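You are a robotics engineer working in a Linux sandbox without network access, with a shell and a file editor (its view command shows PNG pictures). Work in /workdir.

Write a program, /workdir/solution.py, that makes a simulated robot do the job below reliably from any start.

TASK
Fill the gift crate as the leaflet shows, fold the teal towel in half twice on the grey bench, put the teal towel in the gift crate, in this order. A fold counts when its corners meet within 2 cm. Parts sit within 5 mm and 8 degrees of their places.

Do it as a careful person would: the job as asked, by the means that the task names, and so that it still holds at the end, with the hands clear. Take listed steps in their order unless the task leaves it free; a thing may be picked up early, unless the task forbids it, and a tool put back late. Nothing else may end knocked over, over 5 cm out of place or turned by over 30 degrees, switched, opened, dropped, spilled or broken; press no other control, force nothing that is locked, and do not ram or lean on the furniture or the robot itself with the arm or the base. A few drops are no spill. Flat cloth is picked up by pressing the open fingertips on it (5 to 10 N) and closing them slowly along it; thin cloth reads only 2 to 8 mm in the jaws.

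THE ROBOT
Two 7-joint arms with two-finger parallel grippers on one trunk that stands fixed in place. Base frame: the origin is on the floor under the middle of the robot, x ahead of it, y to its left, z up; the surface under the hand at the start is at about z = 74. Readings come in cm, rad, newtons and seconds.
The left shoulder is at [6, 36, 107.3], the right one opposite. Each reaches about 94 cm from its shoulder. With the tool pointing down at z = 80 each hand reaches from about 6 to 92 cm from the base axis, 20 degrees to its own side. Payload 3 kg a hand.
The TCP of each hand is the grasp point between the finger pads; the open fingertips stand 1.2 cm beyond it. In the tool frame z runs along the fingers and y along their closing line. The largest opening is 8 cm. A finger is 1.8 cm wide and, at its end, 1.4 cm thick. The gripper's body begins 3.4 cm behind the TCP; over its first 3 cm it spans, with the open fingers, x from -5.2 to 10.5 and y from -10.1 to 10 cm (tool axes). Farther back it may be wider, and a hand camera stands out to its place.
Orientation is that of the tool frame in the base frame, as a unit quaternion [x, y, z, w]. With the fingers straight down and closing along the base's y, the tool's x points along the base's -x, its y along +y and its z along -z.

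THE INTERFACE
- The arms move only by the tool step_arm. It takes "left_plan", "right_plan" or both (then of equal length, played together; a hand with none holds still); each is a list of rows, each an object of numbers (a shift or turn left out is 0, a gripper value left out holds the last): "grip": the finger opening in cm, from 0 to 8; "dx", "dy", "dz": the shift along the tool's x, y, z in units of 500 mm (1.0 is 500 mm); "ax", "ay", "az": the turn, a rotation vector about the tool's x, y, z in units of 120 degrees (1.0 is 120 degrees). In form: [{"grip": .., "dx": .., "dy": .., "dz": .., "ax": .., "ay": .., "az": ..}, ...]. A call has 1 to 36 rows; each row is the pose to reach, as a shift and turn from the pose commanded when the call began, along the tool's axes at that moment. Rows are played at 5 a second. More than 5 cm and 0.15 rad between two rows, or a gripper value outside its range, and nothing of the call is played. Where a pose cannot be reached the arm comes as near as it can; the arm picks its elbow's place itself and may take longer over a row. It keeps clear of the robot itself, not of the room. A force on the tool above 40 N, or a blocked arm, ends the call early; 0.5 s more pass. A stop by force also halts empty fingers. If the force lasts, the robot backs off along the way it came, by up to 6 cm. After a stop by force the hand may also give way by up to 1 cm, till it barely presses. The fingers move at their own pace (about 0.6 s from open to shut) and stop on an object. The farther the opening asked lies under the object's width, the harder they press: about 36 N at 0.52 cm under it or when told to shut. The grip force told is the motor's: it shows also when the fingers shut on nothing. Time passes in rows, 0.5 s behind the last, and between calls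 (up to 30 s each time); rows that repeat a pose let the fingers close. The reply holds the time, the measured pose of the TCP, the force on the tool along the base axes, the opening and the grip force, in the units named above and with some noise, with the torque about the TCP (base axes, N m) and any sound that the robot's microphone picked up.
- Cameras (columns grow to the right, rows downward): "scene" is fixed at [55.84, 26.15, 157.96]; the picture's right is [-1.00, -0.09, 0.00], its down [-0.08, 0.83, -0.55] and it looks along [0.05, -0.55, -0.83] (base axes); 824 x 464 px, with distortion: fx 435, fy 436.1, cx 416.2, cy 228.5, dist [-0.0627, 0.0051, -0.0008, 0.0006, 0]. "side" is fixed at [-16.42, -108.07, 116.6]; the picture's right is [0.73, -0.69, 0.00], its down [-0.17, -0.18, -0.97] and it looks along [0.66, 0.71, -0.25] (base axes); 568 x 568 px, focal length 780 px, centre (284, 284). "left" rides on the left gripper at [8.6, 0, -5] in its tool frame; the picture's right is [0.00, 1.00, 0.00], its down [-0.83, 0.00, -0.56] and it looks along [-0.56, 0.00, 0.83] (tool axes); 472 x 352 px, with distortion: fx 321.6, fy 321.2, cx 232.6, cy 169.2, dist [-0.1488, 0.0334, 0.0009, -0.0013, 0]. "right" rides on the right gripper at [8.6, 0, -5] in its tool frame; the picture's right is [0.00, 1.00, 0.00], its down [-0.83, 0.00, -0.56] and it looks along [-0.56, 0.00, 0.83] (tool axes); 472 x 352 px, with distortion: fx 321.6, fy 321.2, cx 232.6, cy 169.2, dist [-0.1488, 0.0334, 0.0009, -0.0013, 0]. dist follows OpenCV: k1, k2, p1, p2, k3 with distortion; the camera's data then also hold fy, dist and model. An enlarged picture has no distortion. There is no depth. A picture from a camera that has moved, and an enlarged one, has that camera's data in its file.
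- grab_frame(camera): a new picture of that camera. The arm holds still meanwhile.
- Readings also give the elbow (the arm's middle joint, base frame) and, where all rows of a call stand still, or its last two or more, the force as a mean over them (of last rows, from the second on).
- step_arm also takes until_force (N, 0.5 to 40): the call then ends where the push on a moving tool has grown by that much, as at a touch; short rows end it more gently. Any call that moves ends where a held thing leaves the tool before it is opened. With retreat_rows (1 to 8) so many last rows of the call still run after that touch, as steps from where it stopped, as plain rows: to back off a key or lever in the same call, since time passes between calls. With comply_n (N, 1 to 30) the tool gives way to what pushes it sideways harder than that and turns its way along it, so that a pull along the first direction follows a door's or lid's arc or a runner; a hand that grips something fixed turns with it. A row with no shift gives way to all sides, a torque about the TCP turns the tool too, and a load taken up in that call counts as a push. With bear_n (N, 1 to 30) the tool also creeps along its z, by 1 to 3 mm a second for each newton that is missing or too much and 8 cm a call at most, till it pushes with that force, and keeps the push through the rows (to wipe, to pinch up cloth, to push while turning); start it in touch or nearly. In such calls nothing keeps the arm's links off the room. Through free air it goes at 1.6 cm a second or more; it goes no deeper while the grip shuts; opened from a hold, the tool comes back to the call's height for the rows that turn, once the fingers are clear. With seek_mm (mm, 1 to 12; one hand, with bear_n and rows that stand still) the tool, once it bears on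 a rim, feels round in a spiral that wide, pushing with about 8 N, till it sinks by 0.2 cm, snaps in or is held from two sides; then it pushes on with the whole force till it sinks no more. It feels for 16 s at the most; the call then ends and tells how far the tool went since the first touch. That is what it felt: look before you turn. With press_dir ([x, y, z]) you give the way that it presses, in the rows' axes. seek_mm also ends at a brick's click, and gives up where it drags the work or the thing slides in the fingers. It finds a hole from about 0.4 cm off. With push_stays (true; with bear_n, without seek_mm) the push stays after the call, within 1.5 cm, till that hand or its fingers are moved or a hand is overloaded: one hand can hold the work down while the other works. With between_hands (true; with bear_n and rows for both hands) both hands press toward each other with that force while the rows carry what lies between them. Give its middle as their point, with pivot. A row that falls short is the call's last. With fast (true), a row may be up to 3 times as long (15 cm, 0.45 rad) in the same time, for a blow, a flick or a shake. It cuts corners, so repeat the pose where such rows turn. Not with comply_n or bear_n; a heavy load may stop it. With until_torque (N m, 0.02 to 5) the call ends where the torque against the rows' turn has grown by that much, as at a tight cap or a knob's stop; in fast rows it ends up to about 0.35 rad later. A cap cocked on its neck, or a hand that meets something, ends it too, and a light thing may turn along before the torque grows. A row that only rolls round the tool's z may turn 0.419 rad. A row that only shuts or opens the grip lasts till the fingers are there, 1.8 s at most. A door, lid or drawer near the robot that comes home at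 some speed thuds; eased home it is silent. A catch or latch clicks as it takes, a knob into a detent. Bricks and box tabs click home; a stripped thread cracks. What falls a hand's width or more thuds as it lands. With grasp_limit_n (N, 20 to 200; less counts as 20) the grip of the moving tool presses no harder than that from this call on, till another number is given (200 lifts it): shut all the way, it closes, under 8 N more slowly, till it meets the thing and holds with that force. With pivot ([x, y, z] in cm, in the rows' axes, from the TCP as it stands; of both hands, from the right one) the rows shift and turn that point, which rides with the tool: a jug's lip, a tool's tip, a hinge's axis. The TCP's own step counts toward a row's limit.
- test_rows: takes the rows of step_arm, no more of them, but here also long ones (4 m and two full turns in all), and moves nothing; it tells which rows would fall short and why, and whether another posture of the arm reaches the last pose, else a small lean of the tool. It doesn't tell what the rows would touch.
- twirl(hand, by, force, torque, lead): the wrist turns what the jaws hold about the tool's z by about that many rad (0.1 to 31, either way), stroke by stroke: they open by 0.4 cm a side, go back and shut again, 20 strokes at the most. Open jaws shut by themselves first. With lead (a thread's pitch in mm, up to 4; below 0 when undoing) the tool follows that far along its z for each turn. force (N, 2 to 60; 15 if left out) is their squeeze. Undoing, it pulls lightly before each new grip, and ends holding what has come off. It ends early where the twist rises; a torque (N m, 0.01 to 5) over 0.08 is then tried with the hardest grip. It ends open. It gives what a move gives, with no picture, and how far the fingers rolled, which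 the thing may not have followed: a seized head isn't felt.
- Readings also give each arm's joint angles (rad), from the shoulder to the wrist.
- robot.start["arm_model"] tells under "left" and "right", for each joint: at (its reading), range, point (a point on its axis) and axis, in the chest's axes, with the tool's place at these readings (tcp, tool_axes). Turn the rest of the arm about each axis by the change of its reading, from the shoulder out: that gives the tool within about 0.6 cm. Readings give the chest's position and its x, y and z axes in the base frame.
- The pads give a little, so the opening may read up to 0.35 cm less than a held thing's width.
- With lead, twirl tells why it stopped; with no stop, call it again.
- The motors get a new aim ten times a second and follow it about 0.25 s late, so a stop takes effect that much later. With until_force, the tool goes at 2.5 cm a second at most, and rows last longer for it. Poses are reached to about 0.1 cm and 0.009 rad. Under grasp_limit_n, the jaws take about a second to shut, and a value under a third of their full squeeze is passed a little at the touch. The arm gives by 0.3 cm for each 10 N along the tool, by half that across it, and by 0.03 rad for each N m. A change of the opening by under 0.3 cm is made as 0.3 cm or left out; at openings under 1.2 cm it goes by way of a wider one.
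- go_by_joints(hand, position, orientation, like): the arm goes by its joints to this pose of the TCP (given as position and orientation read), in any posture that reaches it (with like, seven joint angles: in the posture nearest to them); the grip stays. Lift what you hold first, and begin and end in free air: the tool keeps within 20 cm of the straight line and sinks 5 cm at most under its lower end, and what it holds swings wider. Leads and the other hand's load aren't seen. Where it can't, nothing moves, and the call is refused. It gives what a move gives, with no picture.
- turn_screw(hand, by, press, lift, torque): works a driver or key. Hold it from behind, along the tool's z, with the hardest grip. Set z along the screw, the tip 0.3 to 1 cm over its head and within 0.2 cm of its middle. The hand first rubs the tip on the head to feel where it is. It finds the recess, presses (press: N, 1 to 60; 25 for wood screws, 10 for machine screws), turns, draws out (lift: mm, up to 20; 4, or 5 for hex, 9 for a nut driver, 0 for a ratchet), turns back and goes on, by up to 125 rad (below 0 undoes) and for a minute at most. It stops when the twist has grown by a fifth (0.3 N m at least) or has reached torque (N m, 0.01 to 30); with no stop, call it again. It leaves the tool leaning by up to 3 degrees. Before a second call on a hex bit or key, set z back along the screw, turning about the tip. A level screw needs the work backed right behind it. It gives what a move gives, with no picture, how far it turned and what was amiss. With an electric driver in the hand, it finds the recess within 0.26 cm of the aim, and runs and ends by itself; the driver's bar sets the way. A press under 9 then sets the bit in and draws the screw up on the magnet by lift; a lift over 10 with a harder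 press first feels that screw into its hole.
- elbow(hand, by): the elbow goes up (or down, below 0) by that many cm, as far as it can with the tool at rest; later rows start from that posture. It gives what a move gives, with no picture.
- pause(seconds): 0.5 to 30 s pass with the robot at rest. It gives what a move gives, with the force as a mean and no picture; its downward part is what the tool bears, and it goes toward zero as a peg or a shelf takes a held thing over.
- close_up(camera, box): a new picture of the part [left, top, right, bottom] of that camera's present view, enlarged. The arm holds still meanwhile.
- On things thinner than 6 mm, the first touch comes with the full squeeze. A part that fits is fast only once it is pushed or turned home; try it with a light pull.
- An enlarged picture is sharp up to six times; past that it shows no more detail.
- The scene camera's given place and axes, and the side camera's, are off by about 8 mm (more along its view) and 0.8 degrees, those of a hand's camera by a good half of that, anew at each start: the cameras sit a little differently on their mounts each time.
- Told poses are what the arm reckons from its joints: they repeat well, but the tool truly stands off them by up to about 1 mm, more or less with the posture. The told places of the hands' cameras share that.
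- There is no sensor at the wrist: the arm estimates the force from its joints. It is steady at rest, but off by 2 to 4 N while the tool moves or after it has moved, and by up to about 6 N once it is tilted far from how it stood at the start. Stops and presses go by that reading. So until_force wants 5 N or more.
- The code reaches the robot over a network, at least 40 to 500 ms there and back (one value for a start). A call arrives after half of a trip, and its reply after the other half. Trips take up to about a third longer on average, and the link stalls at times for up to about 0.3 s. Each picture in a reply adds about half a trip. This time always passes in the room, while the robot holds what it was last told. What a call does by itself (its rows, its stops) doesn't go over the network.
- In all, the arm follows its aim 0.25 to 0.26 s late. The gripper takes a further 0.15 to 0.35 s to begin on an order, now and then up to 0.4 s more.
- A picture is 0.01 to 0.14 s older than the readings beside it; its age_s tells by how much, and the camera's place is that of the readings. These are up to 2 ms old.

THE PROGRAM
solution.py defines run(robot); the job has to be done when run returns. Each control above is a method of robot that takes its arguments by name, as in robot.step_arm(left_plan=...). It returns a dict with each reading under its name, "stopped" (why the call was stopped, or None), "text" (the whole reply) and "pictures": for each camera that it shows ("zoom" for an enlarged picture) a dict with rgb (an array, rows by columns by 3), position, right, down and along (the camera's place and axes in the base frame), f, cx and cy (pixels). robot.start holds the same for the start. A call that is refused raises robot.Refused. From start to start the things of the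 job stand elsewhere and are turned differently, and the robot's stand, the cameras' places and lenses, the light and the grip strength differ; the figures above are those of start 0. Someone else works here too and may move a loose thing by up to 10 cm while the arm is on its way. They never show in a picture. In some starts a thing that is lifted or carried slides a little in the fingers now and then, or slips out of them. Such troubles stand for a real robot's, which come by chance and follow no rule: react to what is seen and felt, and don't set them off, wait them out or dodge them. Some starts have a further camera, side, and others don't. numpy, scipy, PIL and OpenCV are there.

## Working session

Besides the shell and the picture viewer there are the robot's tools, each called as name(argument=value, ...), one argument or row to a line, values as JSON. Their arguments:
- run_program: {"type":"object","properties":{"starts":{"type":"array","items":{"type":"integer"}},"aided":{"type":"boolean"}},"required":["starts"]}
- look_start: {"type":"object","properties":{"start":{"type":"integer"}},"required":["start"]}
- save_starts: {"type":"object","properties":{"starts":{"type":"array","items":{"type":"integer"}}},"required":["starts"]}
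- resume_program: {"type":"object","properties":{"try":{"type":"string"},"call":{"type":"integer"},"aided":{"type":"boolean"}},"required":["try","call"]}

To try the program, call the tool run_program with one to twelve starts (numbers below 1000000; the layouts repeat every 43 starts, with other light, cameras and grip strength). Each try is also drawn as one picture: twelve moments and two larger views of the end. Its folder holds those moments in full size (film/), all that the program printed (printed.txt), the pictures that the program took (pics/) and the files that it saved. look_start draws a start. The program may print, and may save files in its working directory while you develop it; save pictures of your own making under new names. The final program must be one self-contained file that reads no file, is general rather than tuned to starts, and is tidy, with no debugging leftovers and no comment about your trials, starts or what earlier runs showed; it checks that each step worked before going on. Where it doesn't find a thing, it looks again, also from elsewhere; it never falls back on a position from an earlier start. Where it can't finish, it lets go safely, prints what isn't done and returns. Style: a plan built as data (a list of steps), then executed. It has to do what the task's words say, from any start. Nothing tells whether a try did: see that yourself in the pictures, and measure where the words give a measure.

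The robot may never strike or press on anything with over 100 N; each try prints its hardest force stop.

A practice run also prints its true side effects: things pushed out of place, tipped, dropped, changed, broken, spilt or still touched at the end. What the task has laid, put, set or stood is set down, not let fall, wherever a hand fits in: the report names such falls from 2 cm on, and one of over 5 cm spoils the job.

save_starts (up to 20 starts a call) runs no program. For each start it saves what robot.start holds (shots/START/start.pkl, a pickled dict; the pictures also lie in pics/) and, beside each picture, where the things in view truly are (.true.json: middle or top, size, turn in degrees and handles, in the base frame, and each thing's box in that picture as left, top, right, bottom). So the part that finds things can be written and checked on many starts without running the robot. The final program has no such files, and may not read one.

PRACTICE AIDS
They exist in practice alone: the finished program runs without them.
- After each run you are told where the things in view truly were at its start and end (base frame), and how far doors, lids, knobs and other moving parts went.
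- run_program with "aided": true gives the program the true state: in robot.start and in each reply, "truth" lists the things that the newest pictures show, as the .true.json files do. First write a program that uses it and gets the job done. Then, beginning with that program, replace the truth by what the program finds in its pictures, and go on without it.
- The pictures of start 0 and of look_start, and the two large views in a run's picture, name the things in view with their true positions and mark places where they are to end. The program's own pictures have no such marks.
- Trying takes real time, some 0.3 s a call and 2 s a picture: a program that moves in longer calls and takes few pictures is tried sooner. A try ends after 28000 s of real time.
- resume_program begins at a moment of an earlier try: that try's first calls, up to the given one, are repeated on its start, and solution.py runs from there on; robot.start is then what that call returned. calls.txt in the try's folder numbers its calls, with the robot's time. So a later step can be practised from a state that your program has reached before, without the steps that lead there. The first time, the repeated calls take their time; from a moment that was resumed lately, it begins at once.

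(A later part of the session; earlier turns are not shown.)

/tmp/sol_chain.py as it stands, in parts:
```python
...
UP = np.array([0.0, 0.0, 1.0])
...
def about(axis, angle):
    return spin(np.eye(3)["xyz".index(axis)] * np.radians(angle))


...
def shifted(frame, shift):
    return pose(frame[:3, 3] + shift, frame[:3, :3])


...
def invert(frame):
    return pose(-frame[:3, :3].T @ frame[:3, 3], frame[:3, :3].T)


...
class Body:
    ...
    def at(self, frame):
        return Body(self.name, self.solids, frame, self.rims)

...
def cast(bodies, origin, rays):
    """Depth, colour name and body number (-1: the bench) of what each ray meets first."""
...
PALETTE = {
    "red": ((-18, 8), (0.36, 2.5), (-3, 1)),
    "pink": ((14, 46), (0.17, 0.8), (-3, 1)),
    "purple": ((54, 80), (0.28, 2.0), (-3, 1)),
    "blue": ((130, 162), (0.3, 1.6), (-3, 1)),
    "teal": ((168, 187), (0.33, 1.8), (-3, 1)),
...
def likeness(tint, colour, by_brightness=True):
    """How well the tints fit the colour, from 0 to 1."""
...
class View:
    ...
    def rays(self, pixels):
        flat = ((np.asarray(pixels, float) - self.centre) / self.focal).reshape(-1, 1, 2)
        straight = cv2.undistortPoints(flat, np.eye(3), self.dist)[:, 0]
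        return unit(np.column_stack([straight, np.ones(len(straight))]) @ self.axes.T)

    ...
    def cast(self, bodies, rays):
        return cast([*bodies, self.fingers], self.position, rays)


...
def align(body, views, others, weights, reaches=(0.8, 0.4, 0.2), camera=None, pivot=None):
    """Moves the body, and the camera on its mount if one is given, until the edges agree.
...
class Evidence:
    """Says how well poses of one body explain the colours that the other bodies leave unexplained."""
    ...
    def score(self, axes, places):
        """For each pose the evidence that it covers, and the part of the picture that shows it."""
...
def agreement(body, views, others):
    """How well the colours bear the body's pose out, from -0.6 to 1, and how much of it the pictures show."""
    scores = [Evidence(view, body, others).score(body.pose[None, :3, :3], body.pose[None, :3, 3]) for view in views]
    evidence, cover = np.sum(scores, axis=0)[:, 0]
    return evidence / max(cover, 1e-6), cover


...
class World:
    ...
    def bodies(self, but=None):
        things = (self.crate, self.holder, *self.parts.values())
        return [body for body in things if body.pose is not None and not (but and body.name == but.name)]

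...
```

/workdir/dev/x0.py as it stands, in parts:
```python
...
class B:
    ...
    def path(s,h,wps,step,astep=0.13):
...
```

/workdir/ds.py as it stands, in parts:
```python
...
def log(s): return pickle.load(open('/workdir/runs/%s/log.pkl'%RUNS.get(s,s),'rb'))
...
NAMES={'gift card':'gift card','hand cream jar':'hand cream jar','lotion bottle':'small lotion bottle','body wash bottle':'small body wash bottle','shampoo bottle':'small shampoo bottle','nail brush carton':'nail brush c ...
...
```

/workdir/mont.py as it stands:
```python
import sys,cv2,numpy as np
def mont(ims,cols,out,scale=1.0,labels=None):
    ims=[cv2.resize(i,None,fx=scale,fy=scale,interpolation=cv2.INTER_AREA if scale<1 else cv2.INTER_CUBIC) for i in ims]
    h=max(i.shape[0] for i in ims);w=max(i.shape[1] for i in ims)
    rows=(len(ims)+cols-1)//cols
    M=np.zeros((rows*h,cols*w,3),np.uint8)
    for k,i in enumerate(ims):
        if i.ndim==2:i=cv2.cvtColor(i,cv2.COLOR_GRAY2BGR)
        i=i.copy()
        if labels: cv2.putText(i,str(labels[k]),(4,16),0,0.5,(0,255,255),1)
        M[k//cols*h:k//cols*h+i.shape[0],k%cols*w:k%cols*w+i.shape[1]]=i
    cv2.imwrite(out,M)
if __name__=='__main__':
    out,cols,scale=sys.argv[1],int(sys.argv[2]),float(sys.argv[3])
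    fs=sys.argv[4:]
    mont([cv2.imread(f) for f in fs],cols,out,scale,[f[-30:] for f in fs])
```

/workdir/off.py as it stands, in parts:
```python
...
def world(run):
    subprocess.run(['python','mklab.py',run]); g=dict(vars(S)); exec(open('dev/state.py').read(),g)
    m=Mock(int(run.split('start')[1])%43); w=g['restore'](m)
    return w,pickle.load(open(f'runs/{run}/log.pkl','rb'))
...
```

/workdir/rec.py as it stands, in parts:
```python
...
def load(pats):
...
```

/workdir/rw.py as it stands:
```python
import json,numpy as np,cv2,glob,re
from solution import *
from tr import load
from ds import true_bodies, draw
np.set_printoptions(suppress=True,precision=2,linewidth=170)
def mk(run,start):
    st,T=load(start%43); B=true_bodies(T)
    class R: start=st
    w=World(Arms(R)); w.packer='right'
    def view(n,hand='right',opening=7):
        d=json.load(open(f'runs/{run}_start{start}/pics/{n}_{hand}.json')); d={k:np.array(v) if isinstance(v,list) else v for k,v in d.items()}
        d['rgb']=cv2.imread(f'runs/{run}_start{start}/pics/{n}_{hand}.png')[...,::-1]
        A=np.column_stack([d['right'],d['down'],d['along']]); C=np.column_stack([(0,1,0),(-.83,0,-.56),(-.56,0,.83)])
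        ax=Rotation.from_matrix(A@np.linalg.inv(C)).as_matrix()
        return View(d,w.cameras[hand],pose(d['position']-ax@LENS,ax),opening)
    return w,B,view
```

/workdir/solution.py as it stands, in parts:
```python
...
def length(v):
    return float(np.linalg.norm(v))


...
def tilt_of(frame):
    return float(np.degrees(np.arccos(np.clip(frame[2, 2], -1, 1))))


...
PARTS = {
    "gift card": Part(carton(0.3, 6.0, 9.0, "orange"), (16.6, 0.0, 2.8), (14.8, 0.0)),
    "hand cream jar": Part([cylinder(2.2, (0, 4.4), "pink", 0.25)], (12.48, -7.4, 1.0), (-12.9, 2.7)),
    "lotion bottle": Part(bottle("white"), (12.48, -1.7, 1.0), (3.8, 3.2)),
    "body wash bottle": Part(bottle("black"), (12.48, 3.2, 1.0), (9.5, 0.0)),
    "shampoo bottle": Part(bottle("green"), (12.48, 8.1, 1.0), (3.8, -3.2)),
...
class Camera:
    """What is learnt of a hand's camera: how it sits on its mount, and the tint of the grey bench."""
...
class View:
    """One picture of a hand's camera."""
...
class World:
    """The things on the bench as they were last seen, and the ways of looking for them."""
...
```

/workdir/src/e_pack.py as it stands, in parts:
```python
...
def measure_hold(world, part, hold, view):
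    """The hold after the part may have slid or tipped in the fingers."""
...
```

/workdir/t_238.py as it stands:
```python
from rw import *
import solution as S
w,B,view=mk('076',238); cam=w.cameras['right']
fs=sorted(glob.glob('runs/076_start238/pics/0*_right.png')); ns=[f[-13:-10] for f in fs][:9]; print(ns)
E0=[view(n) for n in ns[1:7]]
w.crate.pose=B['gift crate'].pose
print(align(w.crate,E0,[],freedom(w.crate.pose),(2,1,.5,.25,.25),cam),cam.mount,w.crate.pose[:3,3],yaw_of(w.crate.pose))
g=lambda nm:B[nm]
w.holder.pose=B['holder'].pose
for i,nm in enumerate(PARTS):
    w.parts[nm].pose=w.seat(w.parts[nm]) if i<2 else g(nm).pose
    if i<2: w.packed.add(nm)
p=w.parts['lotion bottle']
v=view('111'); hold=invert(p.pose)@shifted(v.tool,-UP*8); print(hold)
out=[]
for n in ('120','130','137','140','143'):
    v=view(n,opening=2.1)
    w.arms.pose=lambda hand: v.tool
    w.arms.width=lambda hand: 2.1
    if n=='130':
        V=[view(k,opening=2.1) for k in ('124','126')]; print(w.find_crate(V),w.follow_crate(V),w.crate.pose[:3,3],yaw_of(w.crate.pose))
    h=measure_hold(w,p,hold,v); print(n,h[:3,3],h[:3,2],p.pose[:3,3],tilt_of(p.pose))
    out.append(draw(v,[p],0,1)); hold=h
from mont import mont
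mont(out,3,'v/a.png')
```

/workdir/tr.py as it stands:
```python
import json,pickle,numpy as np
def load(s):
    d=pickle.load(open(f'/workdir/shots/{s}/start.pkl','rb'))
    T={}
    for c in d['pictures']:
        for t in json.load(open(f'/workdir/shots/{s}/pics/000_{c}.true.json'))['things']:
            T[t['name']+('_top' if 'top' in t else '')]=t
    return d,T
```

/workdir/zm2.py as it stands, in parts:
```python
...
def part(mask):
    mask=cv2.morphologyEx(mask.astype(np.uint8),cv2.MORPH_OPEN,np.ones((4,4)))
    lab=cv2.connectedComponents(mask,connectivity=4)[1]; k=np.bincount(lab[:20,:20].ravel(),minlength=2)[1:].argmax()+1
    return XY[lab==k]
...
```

View /workdir/v/a.png

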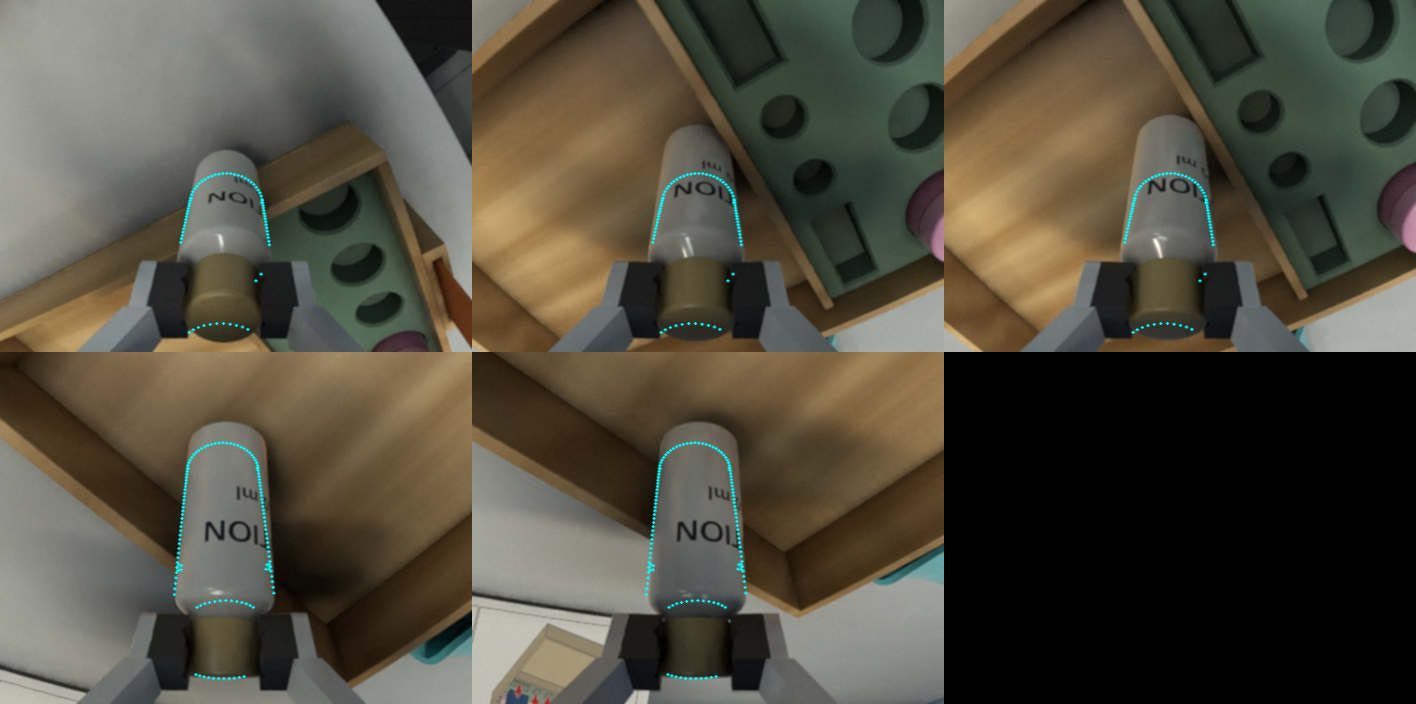

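```bash
cd /workdir && cat >> t_238.py <<'EOF'
print('---- details')
bf=S.best_fit
def bf2(world,part,view,starts,weights,pivot=None):
    for s in starts:
        r=bf(world,part,view,[s],weights,pivot); h=invert(r[1])@view.tool; h0=invert(s)@view.tool
        c,cov=agreement(part.at(r[1]),[view],world.bodies(part))
        print('   start',h0[:3,3],'->',h[:3,3],h[:3,2],'share %.2f col %.2f ev %.3f'%(r[0],c,c*cov))
    return bf(world,part,view,starts,weights,pivot)
S.best_fit=bf2
v=view('111'); hold=invert(B[p.name].pose)@shifted(v.tool,-UP*8)
for n in ('120','130','137'):
    v=view(n,opening=2.1); print(n)
    w.arms.pose=lambda hand: v.tool
    h=measure_hold(w,p,hold,v)
EOF
python t_238.py | sed -n '/---- det/,$p'; grep -ln "measure_hold" *.py dev/*.py; ls runs | sed 's/_start.*//' | uniq -c | tail -22 | tr '\n' ' '; ls runs/073_start130; cat dev/hook.py | head -80
```

```text
---- details
120
   start [ 0.03 -0.17  5.87] -> [ 0.04 -0.13  5.96] [-0.1   0.12 -0.99] share 0.51 col 0.21 ev 0.027
   start [ 0.03 -0.15  8.27] -> [ 0.03 -0.13  8.34] [-0.09  0.12 -0.99] share 0.98 col 0.68 ev 0.084
   start [ 0.03 -0.17  6.47] -> [ 0.01 -0.09  7.84] [-0.08  0.1  -0.99] share 0.81 col 0.44 ev 0.060
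   start [ 0.03 -0.17  6.47] -> [ 0.19 -0.4   6.8 ] [-0.15  0.21 -0.97] share 0.53 col 0.51 ev 0.066
   start [ 0.03 -0.17  6.47] -> [-0.15  0.11  7.44] [-0.04  0.04 -1.  ] share 0.77 col 0.42 ev 0.057
   start [ 0.03 -0.17  6.47] -> [ 0.01 -0.06  7.76] [-0.08  0.09 -0.99] share 0.83 col 0.42 ev 0.058
   start [ 0.03 -0.17  6.47] -> [ 0.01 -0.16  7.79] [-0.08  0.1  -0.99] share 0.81 col 0.50 ev 0.064
130
   start [ 0.03 -0.17  5.87] -> [ 0.02 -0.18  5.85] [-0.1   0.11 -0.99] share 0.34 col -0.05 ev -0.006
   start [ 0.03 -0.17  8.27] -> [-0.04 -0.1   8.3 ] [-0.06  0.07 -1.  ] share 0.42 col 0.54 ev 0.062
   start [ 0.03 -0.17  6.47] -> [ 0.   -0.17  6.48] [-0.11  0.12 -0.99] share 0.33 col 0.19 ev 0.025
   start [ 0.03 -0.17  6.47] -> [ 0.26 -0.42  6.88] [-0.24  0.23 -0.94] share 0.38 col 0.46 ev 0.064
   start [ 0.03 -0.17  6.47] -> [ 0.01 -0.13  6.48] [ 0.04 -0.02 -1.  ] share 0.25 col 0.03 ev 0.005
   start [ 0.03 -0.17  6.47] -> [ 0.03 -0.12  6.45] [-0.13  0.11 -0.99] share 0.35 col 0.17 ev 0.021
   start [ 0.03 -0.17  6.47] -> [-0.05 -0.21  6.51] [-0.09  0.13 -0.99] share 0.30 col 0.16 ev 0.021
137
   start [ 0.03 -0.17  5.87] -> [ 0.08 -0.27  6.  ] [-0.1   0.11 -0.99] share 0.39 col -0.03 ev -0.003
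   start [ 0.02 -0.17  8.27] -> [-0.08 -0.05  8.33] [-0.   -0.01 -1.  ] share 0.43 col 0.65 ev 0.083
   start [ 0.03 -0.17  6.47] -> [ 0.07 -0.19  6.43] [-0.1   0.08 -0.99] share 0.46 col 0.21 ev 0.029
   start [ 0.03 -0.17  6.47] -> [ 0.36 -0.49  7.39] [-0.23  0.2  -0.95] share 0.49 col 0.50 ev 0.066
   start [ 0.03 -0.17  6.47] -> [-0.05 -0.06  6.47] [ 0.01 -0.02 -1.  ] share 0.31 col 0.13 ev 0.018
   start [ 0.03 -0.17  6.47] -> [ 0.1  -0.16  6.52] [-0.12  0.08 -0.99] share 0.42 col 0.23 ev 0.031
   start [ 0.03 -0.17  6.47] -> [ 0.02 -0.21  6.43] [-0.09  0.08 -0.99] share 0.42 col 0.21 ev 0.029
solution.py
t_238.py
t_i.py
t_j.py
dev/hook.py
      1 055       1 056       1 057       1 058       1 059       1 060       1 061       1 062       1 063       1 064       1 065       1 066       1 067       1 068      12 069      12 070      12 071      12 072      12 073      12 074       1 075      12 076 calls.txt
film
film.png
log.pkl
pics
printed.txt
q.pkl
solution.py
trace.txt


# ---- dev hook
import pickle,time,traceback
np.set_printoptions(suppress=True,precision=2,linewidth=170)
NAMES={'gift card':'gift card','hand cream jar':'hand cream jar','lotion bottle':'small lotion bottle','body wash bottle':'small body wash bottle','shampoo bottle':'small shampoo bottle','nail brush carton':'nail brush carton','scent roller':'scent roller','lip balm':'lip balm','soap carton':'guest soap carton','gift crate':'gift crate','holder':'toiletries holder'}
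TR=[];QL=[];LOG=[];TRUTH={};CTX={'t':0,'n':0,'tag':[]}
def say(*a): TR.append('%d|%.0f '%(CTX['n'],CTX['t'])+' '.join(str(x) for x in a))
def _wrap(owner,name,after=None,tag=True):
    g=globals(); old=getattr(owner,name) if owner else g[name]
    def new(*a,**k):
        if tag: CTX['tag'].append(name)
        try: r=old(*a,**k)
        finally:
            if tag: CTX['tag'].pop()
        if after: after(r,*a,**k)
        return r
    if owner: setattr(owner,name,new)
    else: g[name]=new
def _call(r,s,control,**k):
    CTX['n']+=1; CTX['t']=r.get('time',CTX['t'])
    for t in r.get('truth') or []:
        if 'top' not in t: TRUTH[t['name']]=t
    if r.get('stopped') and 'as much' not in r['stopped']: say('  STOP',CTX['tag'][-1:],r['stopped'][:110],*[(r[h+'_position'],r[h+'_elbow'],r[h+'_wrist_force']) for h in HANDS if h+'_plan' in k and 'seek_mm' not in k and 'left the' not in r['stopped']])
    if control=='elbow': say('  elbow',k['hand'])
    for h in HANDS:
        q=r.get(h+'_joint angles')
        if q: QL.append((CTX['n'],CTX['tag'][-1:],control,h,q,r[h+'_elbow'],s.pose(h)))
        if q and abs(q[2]-CTX.get(h,0))>.2 and max(abs(q[2]),abs(CTX.get(h,0)))>.65: CTX[h]=q[2]; say('  q3',h,'%.1f'%q[2],CTX['tag'][-1:],control[:2],'ey%.0f'%r[h+'_elbow'][1],'tw%.0f'%twist(h,s.pose(h)))
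    if 'out of reach' in r.get('text','') and control!='elbow': say('  SHORT',CTX['tag'][-1:])
    if 'seek_mm' in k: say('  SEEK',(r['stopped'] or '')[:80])
_wrap(Arms,'call',_call,False)
def _look(v,w,h): CTX['w']=w; LOG.append(dict(cam=h,tag='/'.join(CTX['tag']),pic=v.picture,T=dict(TRUTH),tool=v.tool,w=w.arms.width(h),t=CTX['t'],n=CTX['n'],mount=v.camera.mount.copy(),poses={b.name:b.pose.copy() for b in w.bodies()}))
_wrap(World,'look',_look,False)
def err(b):
    t=TRUTH.get(NAMES[b.name])
    return 'err %s tilt %.0f/%.0f'%(b.middle-t['centre'],tilt_of(b.pose),t['tilt']) if t and b.pose is not None else 'tilt %.0f'%tilt_of(b.pose) if b.pose is not None else None
def _plan(mv,w,rl,p,held=None,may=True):
    if mv.hold is not None:
        f=lambda F:'tw%d l%d'%(twist(w.packer,F@mv.hold),np.degrees(np.arccos(min(1,-(F@mv.hold)[2,2]))))
        say(p.name[:9],'c%.1f w%.1f'%(mv.cost,mv.width),mv.hold[:3,3]-UP*p.height,f(mv.start),f(mv.goal),('direct' if mv.direct else 'REST')+' REPLAN'*bool(held),'dz%.1f'%(mv.goal[2,3]-w.seat(p)[2,3]))
_wrap(None,'plan_move',_plan)
_wrap(World,'locate',lambda r,w,p:say('  LOCATED',p.name[:9],'crate xy',apply(invert(w.crate.pose),p.middle),'axis',p.pose[:3,2]@w.crate.pose[:3,:3],err(p),'packed'*(p.name in w.packed),'LOG',len(LOG)))
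_wrap(World,'relocate_crate',lambda r,w,h:say('  RELOCATED crate'))
_wrap(World,'confirm',lambda r,w,p,v:r or say('  unconfirmed',CTX['tag'][-1:],p.name[:9],err(p),'LOG',len(LOG)),False)
_wrap(World,'take_stock',lambda r,w:say('stock',w.packer,'worst',max((length(b.middle[:2]-TRUTH[NAMES[b.name]]['centre'][:2]),b.name) for b in w.bodies()) if TRUTH else ''))
_wrap(None,'measure_hold',lambda r,w,p,h,v:(length((r-h)[:3,3])>.4 or abs(r-h)[:3,:3].max()>.04) and say('  hold changed',(r-h)[:3,3],'%.0f deg'%(abs(r-h)[:3,:3].max()*57),err(p)))
_wrap(None,'bring',lambda r,w,rl,p,mv,h:r or say('  LOST',p.name[:9],w.arms.width(w.packer)))
_wrap(None,'pick_up',lambda r,w,p,mv:r is None and say('  not picked'))
_cr=Arms.can_reach
def can_reach(s,goals):
    r=_cr(s,goals)
    if not r: say('  cannot',s.robot.test_rows(**{h+'_plan':s.rows(s.pose(h),p) for h,p in s.paths(goals,shift=40.,turn=1.2).items()})['text'][:130].replace('\n',' '))
    return r
Arms.can_reach=can_reach
#EXTRA
_run=run
def run(robot):
    for t in robot.start.get('truth') or []:
        if 'top' not in t: TRUTH[t['name']]=t
    try: _run(robot)
    except Exception: say(traceback.format_exc()); print(traceback.format_exc()[-300:])
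    finally:
        say('end'); open('trace.txt','w').write('\n'.join(TR)+'\n'); pickle.dump(LOG,open('log.pkl','wb')); pickle.dump(QL,open('q.pkl','wb'))
```

```bash
cd /workdir && cat > t_mh.py <<'EOF'
import pickle,glob,sys,numpy as np
from solution import *
import solution as S
from ds import NAMES
np.set_printoptions(suppress=True,precision=2,linewidth=170)
import os
if not os.path.exists('held.pkl'):
    D=[]
    for f in sorted(glob.glob('runs/0[5-7]*_start*/log.pkl')):
        try: L=pickle.load(open(f,'rb'))
        except Exception: continue
        if not L or not isinstance(L,list) or 'tag' not in L[0]: continue
        first=next((e for e in L if e['cam']==L[4]['cam']),None)
        for e in L:
            if e['tag'].split('/')[-1]=='bring' and e['T'] and 'poses' in e:
                nm=min(PARTS,key=lambda n:length(e['poses'][n][:3,3]+e['poses'][n][:3,2]*4-e['tool'][:3,3]))
                if NAMES[nm] in e['T']:
                    c=Camera(); View(first['pic'],c,first['tool'],8)
                    D.append(dict(e,run=f[5:-8],name=nm,grey=c.grey,T={NAMES[nm]:e['T'][NAMES[nm]]}))
    pickle.dump(D,open('held.pkl','wb'))
D=pickle.load(open('held.pkl','rb'))
class A:
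    def pose(s,h): return s.tool
    def width(s,h): return s.w
def world_of(e):
    w=World(A()); w.packer=e['cam']; w.arms.tool=e['tool']; w.arms.w=e['w']
    for b in (w.crate,w.holder,*w.parts.values()): b.pose=e['poses'].get(b.name)
    c=w.cameras[e['cam']]; c.mount=e['mount']; c.grey=e['grey']
    return w,View(e['pic'],c,e['tool'],e['w'])
if __name__=='__main__':
    R=[]
    for k,e in enumerate(D):
        w,v=world_of(e); p=w.parts[e['name']]; t=e['T'][NAMES[p.name]]
        e0=length(p.middle-t['centre'])
        if e0<0.4 and k%6: continue
        measure_hold(w,p,invert(p.pose)@e['tool'],v)
        R.append((k,e0,length(p.middle-t['centre']),abs(tilt_of(p.pose)-t['tilt'])))
        if R[-1][2]>.45 or R[-1][3]>5: print(k,e['run'],p.name,'w%.1f'%e['w'],'before %.2f after %.2f tilt err %.0f'%R[-1][1:])
    R=np.array(R); print(len(D),len(R),'slid',(R[:,1]>.4).sum(),'mean err',R[:,2].mean(),'p90',np.percentile(R[:,2],90)); print('slides',np.sort(R[R[:,1]>.8,1]))
EOF
time python t_mh.py
```

```text
11 054_start11 lotion bottle w2.1 before 3.32 after 3.32 tilt err 1
12 054_start11 lotion bottle w0.0 before 15.65 after 15.65 tilt err 90
24 054_start17 hand cream jar w4.2 before 0.17 after 0.33 tilt err 9
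56 054_start23 body wash bottle w3.1 before 0.80 after 0.60 tilt err 12
96 054_start8 scent roller w1.8 before 0.22 after 0.57 tilt err 0
208 37 slid 5 mean err 0.6910184722684334 p90 0.435884653843813
slides [ 0.8   3.32 15.65]
real	0m24.295s
user	0m20.812s
sys	0m2.499s
```

```bash
cd /workdir && cat > t_mh2.py <<'EOF'
from t_mh import *
rng=np.random.default_rng(0); R=[]; k0=int(sys.argv[1])
for k,e in list(enumerate(D))[k0::2]:
    if e['w']<1: continue
    w,v=world_of(e); p=w.parts[e['name']]; t=e['T'][NAMES[p.name]]
    real=length(p.middle-t['centre'])>.5
    rng=np.random.default_rng(k); s=0 if real or k%8<2 else rng.uniform(.6,3.4)
    p.pose=shifted(p.pose,UP*s)
    measure_hold(w,p,invert(p.pose)@e['tool'],v)
    R.append((k,s,length(p.middle-t['centre']),abs(tilt_of(p.pose)-t['tilt'])))
    if R[-1][2]>.7 or R[-1][3]>6: print(k,e['run'],p.name,'w%.1f'%e['w'],'slide %.2f after %.2f tilt err %.0f'%R[-1][1:])
R=np.array(R); print(len(R),'mean err',R[:,2].mean(),'p90',np.percentile(R[:,2],90),'unslid',R[R[:,1]==0,2].mean(),'tilt',R[:,3].mean())
EOF
export OMP_NUM_THREADS=1 OPENBLAS_NUM_THREADS=1; time (python t_mh2.py 0 > /tmp/a0 & python t_mh2.py 1 > /tmp/a1; wait); cat /tmp/a0 /tmp/a1
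```

```text
6 054_start0 lip balm w1.8 slide 2.11 after 0.67 tilt err 14
14 054_start11 lotion bottle w3.1 slide 2.93 after 3.29 tilt err 1
24 054_start17 hand cream jar w4.2 slide 0.00 after 0.33 tilt err 9
28 054_start17 body wash bottle w3.1 slide 2.99 after 3.06 tilt err 0
46 054_start21 body wash bottle w3.1 slide 3.14 after 3.05 tilt err 0
50 054_start21 scent roller w1.8 slide 2.80 after 2.63 tilt err 1
54 054_start23 lotion bottle w3.1 slide 1.22 after 1.09 tilt err 1
56 054_start23 body wash bottle w3.1 slide 0.00 after 0.60 tilt err 12
60 054_start23 scent roller w1.8 slide 1.51 after 0.89 tilt err 0
66 054_start29 shampoo bottle w3.1 slide 3.19 after 3.27 tilt err 1
74 054_start36 body wash bottle w3.1 slide 3.10 after 2.65 tilt err 14
82 054_start5 lotion bottle w3.2 slide 3.39 after 0.44 tilt err 16
84 054_start5 shampoo bottle w3.1 slide 2.65 after 0.46 tilt err 7
92 054_start8 body wash bottle w3.1 slide 2.28 after 3.00 tilt err 0
114 073_start133 lip balm w1.9 slide 2.64 after 0.81 tilt err 21
136 073_start146 hand cream jar w4.2 slide 0.00 after 0.25 tilt err 10
140 073_start146 shampoo bottle w3.1 slide 2.47 after 2.49 tilt err 0
148 073_start150 body wash bottle w3.1 slide 2.38 after 2.34 tilt err 0
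156 073_start152 lotion bottle w3.1 slide 0.99 after 0.97 tilt err 0
158 073_start152 shampoo bottle w3.1 slide 3.31 after 3.28 tilt err 0
166 073_start157 body wash bottle w3.1 slide 2.61 after 1.86 tilt err 3
174 073_start158 lotion bottle w3.1 slide 3.18 after 3.16 tilt err 1
178 073_start158 lip balm w1.8 slide 2.73 after 1.20 tilt err 11
194 073_start165 shampoo bottle w3.1 slide 3.02 after 0.67 tilt err 8
196 073_start165 lip balm w1.8 slide 3.07 after 0.49 tilt err 10
202 073_start169 body wash bottle w3.1 slide 1.57 after 1.57 tilt err 0
206 073_start169 scent roller w1.8 slide 3.01 after 1.96 tilt err 24
103 mean err 0.5966292584109626 p90 2.2616925532209957 unslid 0.17923552364975004 tilt 2.3562688350568255
5 054_start0 nail brush carton w1.9 slide 2.85 after 0.35 tilt err 19
7 054_start0 scent roller w1.8 slide 2.35 after 0.75 tilt err 11
11 054_start11 lotion bottle w2.1 slide 0.00 after 3.32 tilt err 1
13 054_start11 lotion bottle w3.1 slide 3.02 after 2.14 tilt err 2
21 054_start11 lotion bottle w3.1 slide 2.79 after 1.99 tilt err 3
31 054_start17 lip balm w1.8 slide 3.13 after 0.60 tilt err 14
37 054_start18 body wash bottle w3.1 slide 2.57 after 2.50 tilt err 0
45 054_start21 lotion bottle w3.1 slide 2.20 after 0.30 tilt err 8
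47 054_start21 shampoo bottle w3.1 slide 2.68 after 2.60 tilt err 1
55 054_start23 body wash bottle w3.1 slide 2.93 after 2.98 tilt err 1
69 054_start29 scent roller w1.8 slide 2.23 after 0.77 tilt err 11
83 054_start5 body wash bottle w3.1 slide 1.49 after 1.39 tilt err 1
87 054_start5 scent roller w1.8 slide 2.20 after 1.25 tilt err 17
93 054_start8 shampoo bottle w2.1 slide 3.36 after 3.35 tilt err 1
101 073_start130 body wash bottle w3.1 slide 3.24 after 3.22 tilt err 1
111 073_start133 body wash bottle w3.1 slide 1.03 after 0.97 tilt err 0
117 073_start138 gift card w6.0 slide 3.05 after 0.92 tilt err 15
119 073_start138 lotion bottle w3.1 slide 3.28 after 3.23 tilt err 0
123 073_start138 lip balm w1.8 slide 2.51 after 0.60 tilt err 13
133 073_start140 scent roller w1.8 slide 3.33 after 1.56 tilt err 17
137 073_start146 hand cream jar w4.2 slide 0.00 after 0.57 tilt err 11
139 073_start146 body wash bottle w3.1 slide 1.77 after 1.59 tilt err 1
157 073_start152 body wash bottle w3.2 slide 1.34 after 0.77 tilt err 13
175 073_start158 body wash bottle w3.1 slide 2.18 after 2.49 tilt err 0
197 073_start165 scent roller w1.8 slide 3.22 after 0.80 tilt err 9
199 073_start169 gift card w6.0 slide 2.49 after 0.50 tilt err 9
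203 073_start169 shampoo bottle w3.1 slide 2.79 after 2.82 tilt err 0
104 mean err 0.5676863533084047 p90 1.868313415656985 unslid 0.28240575801349593 tilt 2.492071104346959
real	0m59.339s
user	1m44.401s
sys	0m0.846s
```

```bash
cd /workdir && cat > t_mh3.py <<'EOF'
from t_mh import *
import rw
def cands(world,part,hold,view,others):
    tool = world.arms.pose(world.packer)
    expected, axes = tool @ invert(hold), np.kron(np.eye(2), tool[:3, :3])
    def tipped(pitch, roll, slide):
        return tool @ pose(axes=about("y", pitch) @ about("x", roll)) @ invert(tool) @ shifted(expected, -UP * slide)
    def weights(*spread):
        return axes @ np.diag(np.array(spread) ** -2.0) @ axes.T
    ev=Evidence(view,part,others)
    def fit(start,wt):
        q=part.at(start); sh=align(q,[view],others,wt,(1.0,.5,.3,.2),pivot=tool[:3,3]); a,c=ev.score(q.pose[None,:3,:3],q.pose[None,:3,3])
        return sh,a[0],c[0],q.pose
    G=list(product(range(-24, 25, 6), range(-15, 16, 5), np.arange(0, 3.7, 0.4)))
    F=np.array([tipped(*c) for c in G]); sc=ev.score(F[:,:3,:3],F[:,:3,3])[0]
    tight,loose=weights(0.2, 0.05, 0.4, 0.01, 0.02, 0.005),weights(0.3, 0.15, 0.6, 0.08, 0.08, 0.01)
    out=[fit(expected,tight),fit(F[sc.argmax()],loose)]
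    out+=[fit(tipped(pitch, roll, 0.6),loose) for pitch, roll in ((0, 0), (-12, 0), (12, 0), (0, -9), (0, 9))]
    out+=[fit(tipped(0,0,s),tight) for s in (0.8,1.6,2.4,3.2)]
    return out
R=[]; k0=int(sys.argv[1])
for k,e in list(enumerate(D))[k0::2]:
    if e['w']<1: continue
    w,v=world_of(e); p=w.parts[e['name']]; t=e['T'][NAMES[p.name]]
    real=length(p.middle-t['centre'])>.5
    rng=np.random.default_rng(k); s=0 if real or k%8<3 else rng.uniform(.6,3.4)
    p.pose=shifted(p.pose,UP*s); row=[]
    for others in (w.bodies(p),[]):
        row.append([(sh,a,c,length(p.at(f).middle-t['centre']),abs(tilt_of(f)-t['tilt'])) for sh,a,c,f in cands(w,p,invert(p.pose)@e['tool'],v,others)])
    R.append((k,s,np.array(row)))
pickle.dump(R,open('/tmp/mh%d.pkl'%k0,'wb'))
EOF
export OMP_NUM_THREADS=1 OPENBLAS_NUM_THREADS=1; time (python t_mh3.py 0 & python t_mh3.py 1; wait)
cat > t_mh4.py <<'EOF'
import pickle,numpy as np
from itertools import product
R=pickle.load(open('/tmp/mh0.pkl','rb'))+pickle.load(open('/tmp/mh1.pkl','rb'))
S=np.array([r[1] for r in R]); X=np.array([r[2] for r in R]); K=np.array([r[0] for r in R])
for o,cw,pl,ps,use in product((0,1),(0,.3,.6,1.0),(.1,),(.04,),(7,11)):
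    x=X[:,o]; col=x[...,1]/np.maximum(x[...,2],1e-6)
    m=x[...,0]+cw*col-np.array([0,.04]+[pl]*5+[ps]*4); m[:,use:]=-9
    b=m.argmax(1); e=x[np.arange(len(x)),b]
    print(o,cw,use,'slid mean %.2f n>.7 %d tilt>6 %d | unslid mean %.2f n>.5 %d tilt>5 %d'%(e[S>0,3].mean(),(e[S>0,3]>.7).sum(),(e[S>0,4]>6).sum(),e[S==0,3].mean(),(e[S==0,3]>.5).sum(),(e[S==0,4]>5).sum()),'k11 %.1f'%e[K==11,3][0], len(S),(S>0).sum())
EOF
python t_mh4.py
```

```text
0 0 7 slid mean 0.58 n>.7 29 tilt>6 23 | unslid mean 0.24 n>.5 9 tilt>5 9 k11 3.2 207 128
0 0 11 slid mean 0.36 n>.7 15 tilt>6 8 | unslid mean 0.21 n>.5 9 tilt>5 9 k11 0.2 207 128
0 0.3 7 slid mean 0.57 n>.7 28 tilt>6 24 | unslid mean 0.22 n>.5 9 tilt>5 10 k11 1.6 207 128
0 0.3 11 slid mean 0.36 n>.7 15 tilt>6 5 | unslid mean 0.21 n>.5 9 tilt>5 9 k11 0.2 207 128
0 0.6 7 slid mean 0.58 n>.7 26 tilt>6 23 | unslid mean 0.23 n>.5 11 tilt>5 11 k11 1.6 207 128
0 0.6 11 slid mean 0.36 n>.7 13 tilt>6 4 | unslid mean 0.24 n>.5 13 tilt>5 11 k11 0.2 207 128
0 1.0 7 slid mean 0.58 n>.7 29 tilt>6 23 | unslid mean 0.24 n>.5 12 tilt>5 13 k11 1.6 207 128
0 1.0 11 slid mean 0.36 n>.7 13 tilt>6 4 | unslid mean 0.28 n>.5 16 tilt>5 12 k11 0.2 207 128
1 0 7 slid mean 0.70 n>.7 32 tilt>6 27 | unslid mean 0.25 n>.5 9 tilt>5 9 k11 4.0 207 128
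1 0 11 slid mean 0.39 n>.7 15 tilt>6 11 | unslid mean 0.26 n>.5 10 tilt>5 9 k11 4.0 207 128
1 0.3 7 slid mean 0.67 n>.7 32 tilt>6 28 | unslid mean 0.26 n>.5 9 tilt>5 9 k11 4.0 207 128
1 0.3 11 slid mean 0.37 n>.7 15 tilt>6 8 | unslid mean 0.21 n>.5 9 tilt>5 9 k11 0.1 207 128
1 0.6 7 slid mean 0.65 n>.7 30 tilt>6 29 | unslid mean 0.26 n>.5 10 tilt>5 9 k11 4.0 207 128
1 0.6 11 slid mean 0.36 n>.7 13 tilt>6 9 | unslid mean 0.23 n>.5 12 tilt>5 10 k11 0.1 207 128
1 1.0 7 slid mean 0.67 n>.7 33 tilt>6 29 | unslid mean 0.27 n>.5 11 tilt>5 10 k11 4.0 207 128
1 1.0 11 slid mean 0.36 n>.7 13 tilt>6 9 | unslid mean 0.26 n>.5 15 tilt>5 10 k11 0.1 207 128
real	2m36.653s
user	4m55.128s
sys	0m1.288s
```

```bash
cd /workdir && cat > t_mh4.py <<'EOF'
import pickle,numpy as np
from itertools import product
np.set_printoptions(suppress=True,precision=2,linewidth=170)
R=pickle.load(open('/tmp/mh0.pkl','rb'))+pickle.load(open('/tmp/mh1.pkl','rb')); D=pickle.load(open('held.pkl','rb'))
S=np.array([r[1] for r in R]); X=np.array([r[2] for r in R]); K=np.array([r[0] for r in R])
for mode,cw,pg,pl,ps in [(m,c,*p) for m in (0,1) for c in (.3,.5) for p in ((.04,.1,.04),(.08,.14,.04),(.1,.16,.06))]:
    x=X[:,0]; col=x[...,1]/np.maximum(x[...,2] if mode==0 else x[...,2].max(1,keepdims=True),1e-6)
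    m=x[...,0]+cw*col-np.array([0,pg]+[pl]*5+[ps]*4)
    b=m.argmax(1); e=x[np.arange(len(x)),b]
    print(mode,cw,pg,'slid mean %.2f n>.7 %d tilt>6 %d | unslid mean %.2f n>.5 %d tilt>5 %d'%(e[S>0,3].mean(),(e[S>0,3]>.7).sum(),(e[S>0,4]>6).sum(),e[S==0,3].mean(),(e[S==0,3]>.5).sum(),(e[S==0,4]>5).sum()))
    if (mode,cw,pg)==(0,.3,.04):
        L=[(K[i],D[K[i]]['name'],round(S[i],1),b[i],e[i].round(2).tolist(),'best possible',x[i,:,3].argmin(),x[i,x[i,:,3].argmin()].round(2).tolist()) for i in range(len(x)) if e[i,3]>.7 or e[i,4]>6]
for l in L: print(*l)
EOF
python t_mh4.py
```

```text
0 0.3 0.04 slid mean 0.36 n>.7 15 tilt>6 5 | unslid mean 0.21 n>.5 9 tilt>5 9
0 0.3 0.08 slid mean 0.36 n>.7 14 tilt>6 3 | unslid mean 0.21 n>.5 9 tilt>5 9
0 0.3 0.1 slid mean 0.36 n>.7 14 tilt>6 3 | unslid mean 0.20 n>.5 7 tilt>5 7
0 0.5 0.04 slid mean 0.36 n>.7 13 tilt>6 4 | unslid mean 0.23 n>.5 11 tilt>5 9
0 0.5 0.08 slid mean 0.35 n>.7 12 tilt>6 3 | unslid mean 0.23 n>.5 11 tilt>5 10
0 0.5 0.1 slid mean 0.35 n>.7 14 tilt>6 3 | unslid mean 0.20 n>.5 8 tilt>5 9
1 0.3 0.04 slid mean 0.33 n>.7 14 tilt>6 5 | unslid mean 0.22 n>.5 10 tilt>5 9
1 0.3 0.08 slid mean 0.33 n>.7 13 tilt>6 3 | unslid mean 0.22 n>.5 10 tilt>5 7
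1 0.3 0.1 slid mean 0.36 n>.7 14 tilt>6 3 | unslid mean 0.19 n>.5 7 tilt>5 6
1 0.5 0.04 slid mean 0.33 n>.7 13 tilt>6 5 | unslid mean 0.22 n>.5 10 tilt>5 9
1 0.5 0.08 slid mean 0.33 n>.7 13 tilt>6 3 | unslid mean 0.22 n>.5 10 tilt>5 7
1 0.5 0.1 slid mean 0.36 n>.7 14 tilt>6 3 | unslid mean 0.19 n>.5 7 tilt>5 6
24 hand cream jar 0.0 1 [0.9, 0.19, 0.19, 0.33, 9.22] best possible 0 [0.82, 0.19, 0.21, 0.11, 0.63]
28 body wash bottle 3.0 7 [0.56, 0.01, 0.13, 2.08, 0.3] best possible 10 [0.45, -0.02, 0.15, 0.22, 0.18]
46 body wash bottle 3.1 0 [0.46, 0.01, 0.12, 3.05, 0.25] best possible 10 [0.3, -0.01, 0.17, 0.17, 0.26]
56 body wash bottle 0.0 1 [0.54, -0.0, 0.11, 0.6, 11.76] best possible 1 [0.54, -0.0, 0.11, 0.6, 11.76]
60 scent roller 1.5 0 [0.57, 0.07, 0.08, 0.89, 0.49] best possible 8 [0.55, 0.07, 0.07, 0.08, 0.65]
74 body wash bottle 0.0 1 [0.47, -0.02, 0.15, 0.9, 16.44] best possible 0 [0.35, -0.07, 0.17, 0.24, 0.48]
92 body wash bottle 2.3 0 [0.53, 0.02, 0.11, 3.0, 0.4] best possible 9 [0.55, -0.0, 0.17, 0.24, 0.63]
136 hand cream jar 0.0 1 [0.93, 0.18, 0.18, 0.25, 9.58] best possible 3 [0.84, 0.18, 0.2, 0.11, 2.2]
148 body wash bottle 2.4 0 [0.4, 0.01, 0.13, 2.29, 0.49] best possible 9 [0.24, -0.02, 0.17, 0.03, 0.35]
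156 lotion bottle 1.0 0 [0.85, 0.05, 0.1, 0.97, 0.06] best possible 6 [0.68, 0.04, 0.11, 0.04, 3.28]
166 body wash bottle 2.6 2 [0.6, 0.02, 0.14, 1.86, 3.42] best possible 9 [0.33, -0.01, 0.16, 0.38, 0.44]
184 body wash bottle 0.0 1 [0.29, 0.01, 0.18, 0.51, 22.91] best possible 0 [0.21, -0.05, 0.2, 0.05, 0.69]
202 body wash bottle 0.0 1 [0.29, -0.02, 0.18, 0.83, 7.38] best possible 0 [0.19, -0.02, 0.16, 0.15, 0.23]
37 body wash bottle 2.6 1 [0.48, -0.01, 0.15, 1.52, 13.44] best possible 9 [0.32, -0.04, 0.17, 0.07, 0.17]
45 lotion bottle 2.2 4 [0.86, 0.06, 0.17, 0.3, 7.94] best possible 8 [0.76, 0.07, 0.17, 0.11, 0.23]
55 body wash bottle 2.9 6 [0.46, 0.01, 0.09, 2.43, 3.04] best possible 9 [0.27, -0.01, 0.13, 0.16, 0.8]
83 body wash bottle 1.5 1 [0.37, -0.0, 0.17, 0.94, 7.79] best possible 8 [0.25, -0.03, 0.17, 0.21, 0.81]
105 scent roller 0.0 8 [0.84, 0.06, 0.07, 0.78, 1.54] best possible 0 [0.8, 0.06, 0.07, 0.11, 0.72]
111 body wash bottle 1.0 0 [0.35, -0.02, 0.16, 0.96, 0.32] best possible 7 [0.36, -0.01, 0.17, 0.21, 0.23]
129 body wash bottle 0.0 1 [0.34, -0.03, 0.2, 0.55, 9.1] best possible 0 [0.22, -0.04, 0.18, 0.17, 0.78]
137 hand cream jar 0.0 0 [0.86, 0.17, 0.17, 0.57, 10.76] best possible 3 [0.86, 0.17, 0.2, 0.12, 0.35]
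139 body wash bottle 1.8 0 [0.53, -0.02, 0.13, 1.59, 0.54] best possible 8 [0.52, -0.04, 0.17, 0.22, 0.45]
143 scent roller 1.8 10 [0.91, 0.07, 0.08, 0.75, 1.08] best possible 8 [0.83, 0.07, 0.07, 0.11, 0.06]
157 body wash bottle 1.3 3 [0.63, -0.01, 0.11, 0.77, 13.32] best possible 8 [0.28, -0.04, 0.13, 0.08, 0.86]
193 body wash bottle 0.0 1 [0.37, -0.05, 0.15, 0.82, 8.39] best possible 0 [0.24, -0.06, 0.14, 0.46, 0.25]
197 scent roller 3.2 1 [0.98, 0.06, 0.07, 0.8, 9.12] best possible 10 [0.96, 0.06, 0.06, 0.2, 0.81]
```

```bash
cd /workdir && cat > t_bk.py <<'EOF'
from t_mh import *
ims=[];TT=[];BG={}
for k,e in enumerate(D):
    if e['name']!='body wash bottle' or e['w']<1: continue
    w,v=world_of(e); p=w.parts[e['name']]; t=e['T'][NAMES[p.name]]
    if length(p.middle-t['centre'])>.35: continue
    d,c,o=v.cast([p,*w.bodies(p)],v.rays(v.grid.reshape(-1,2)))
    def px(m): return v.tint[cv2.erode(m.reshape(v.grid.shape[:2]).astype(np.uint8),np.ones((3,3)))>0]
    x=px((o==0)&(c=='black')); TT.append(x)
    for nm in ('wood','insert'): BG.setdefault(nm,[]).append(px(c==nm)[::5])
    print(k,len(x),'sat',np.percentile(np.hypot(x[:,0],x[:,1]),[10,50,90]),'hue',np.percentile(np.degrees(np.arctan2(x[:,1],x[:,0])),[25,50,75]),'l',np.percentile(x[:,2],[10,50,90]),'%.2f'%likeness(x,'black').mean())
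    ims.append(np.ascontiguousarray(e['pic']['rgb'][90:,120:360,::-1]))
from mont import mont
mont(ims[:12],6,'v/a.png')
TT=np.vstack(TT); BG={k:np.vstack(v) for k,v in BG.items()}
for pal in (((0,360),(0,.12),(-4,-.95)),((0,360),(0,.2),(-4,-.95)),((0,360),(0,.3),(-4,-.95)),((0,360),(0,.3),(-4,-1.1)),((0,360),(0,.4),(-4,-1.1)),((230,470),(0,.3),(-4,-1)),((230,470),(0,.4),(-4,-1))):
    PALETTE['black']=pal; print(pal,*['%s %.2f/%.2f'%(n,likeness(x,'black').mean(),likeness(x,'black',False).mean()) for n,x in dict(BG,own=TT).items()])
EOF
python t_bk.py
```

```text
3 1697 sat [0.02 0.12 0.47] hue [-49.79  52.9  113.46] l [-2.07 -1.4  -1.18] 0.55
28 1773 sat [0.06 0.21 0.46] hue [-62.63 -37.63 120.24] l [-2.35 -1.66 -1.22] 0.34
37 1765 sat [0.03 0.23 0.44] hue [-133.99  -57.76  105.8 ] l [-2.24 -1.43 -1.09] 0.34
46 1540 sat [0.02 0.22 0.45] hue [-70.14 -55.79  80.95] l [-2.47 -1.58 -1.28] 0.37
55 1166 sat [0.03 0.19 0.61] hue [-61.51 -23.21 107.1 ] l [-2.67 -1.91 -1.23] 0.39
65 1312 sat [0.03 0.11 0.44] hue [-49.58 -25.53  79.12] l [-1.77 -1.27 -0.92] 0.54
74 1726 sat [0.04 0.27 0.49] hue [-119.89  -57.69  107.63] l [-2.5  -1.62 -1.28] 0.30
83 1729 sat [0.03 0.24 0.46] hue [-124.16  -56.65  103.84] l [-2.29 -1.48 -1.15] 0.35
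92 1929 sat [0.03 0.15 0.47] hue [-53.64  67.83 118.59] l [-2.34 -1.44 -1.09] 0.49
101 1712 sat [0.02 0.13 0.47] hue [-42.92  91.82 124.45] l [-2.39 -1.37 -1.17] 0.55
111 1824 sat [0.04 0.26 0.46] hue [-85.65 -56.   111.92] l [-2.54 -1.45 -1.26] 0.31
120 2215 sat [0.04 0.23 0.45] hue [-75.34 -46.86 124.55] l [-2.42 -1.58 -1.25] 0.32
129 1933 sat [0.03 0.25 0.44] hue [-68.48 -55.06 124.39] l [-2.29 -1.49 -1.13] 0.30
139 1843 sat [0.07 0.22 0.45] hue [-61.07  61.96 123.46] l [-1.99 -1.51 -1.11] 0.28
148 1901 sat [0.02 0.22 0.44] hue [-67.81 -48.84 123.62] l [-2.29 -1.49 -1.2 ] 0.32
157 1327 sat [0.03 0.21 0.71] hue [-65.63 -30.35 115.72] l [-2.3  -1.64 -1.06] 0.35
166 1866 sat [0.04 0.23 0.46] hue [-68.4  -50.45 114.77] l [-2.54 -1.64 -1.27] 0.36
175 1069 sat [0.03 0.14 0.43] hue [-51.48 -24.1   89.37] l [-1.96 -1.45 -0.93] 0.49
184 2252 sat [0.02 0.23 0.45] hue [-72.36 -50.84 116.79] l [-2.36 -1.45 -1.19] 0.38
193 1567 sat [0.03 0.26 0.48] hue [-96.21 -52.57 124.3 ] l [-2.52 -1.54 -1.2 ] 0.30
202 1756 sat [0.03 0.22 0.45] hue [-96.88 -54.13 114.3 ] l [-2.51 -1.51 -1.22] 0.37
((0, 360), (0, 0.12), (-4, -0.95)) wood 0.00/0.00 insert 0.01/0.01 own 0.38/0.39
((0, 360), (0, 0.2), (-4, -0.95)) wood 0.01/0.01 insert 0.11/0.14 own 0.54/0.55
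((0, 360), (0, 0.3), (-4, -0.95)) wood 0.03/0.21 insert 0.73/0.88 own 0.70/0.71
((0, 360), (0, 0.3), (-4, -1.1)) wood 0.02/0.21 insert 0.64/0.88 own 0.68/0.71
((0, 360), (0, 0.4), (-4, -1.1)) wood 0.13/0.65 insert 0.72/0.97 own 0.83/0.86
((230, 470), (0, 0.3), (-4, -1)) wood 0.03/0.21 insert 0.16/0.16 own 0.45/0.46
((230, 470), (0, 0.4), (-4, -1)) wood 0.15/0.65 insert 0.16/0.17 own 0.54/0.55
```

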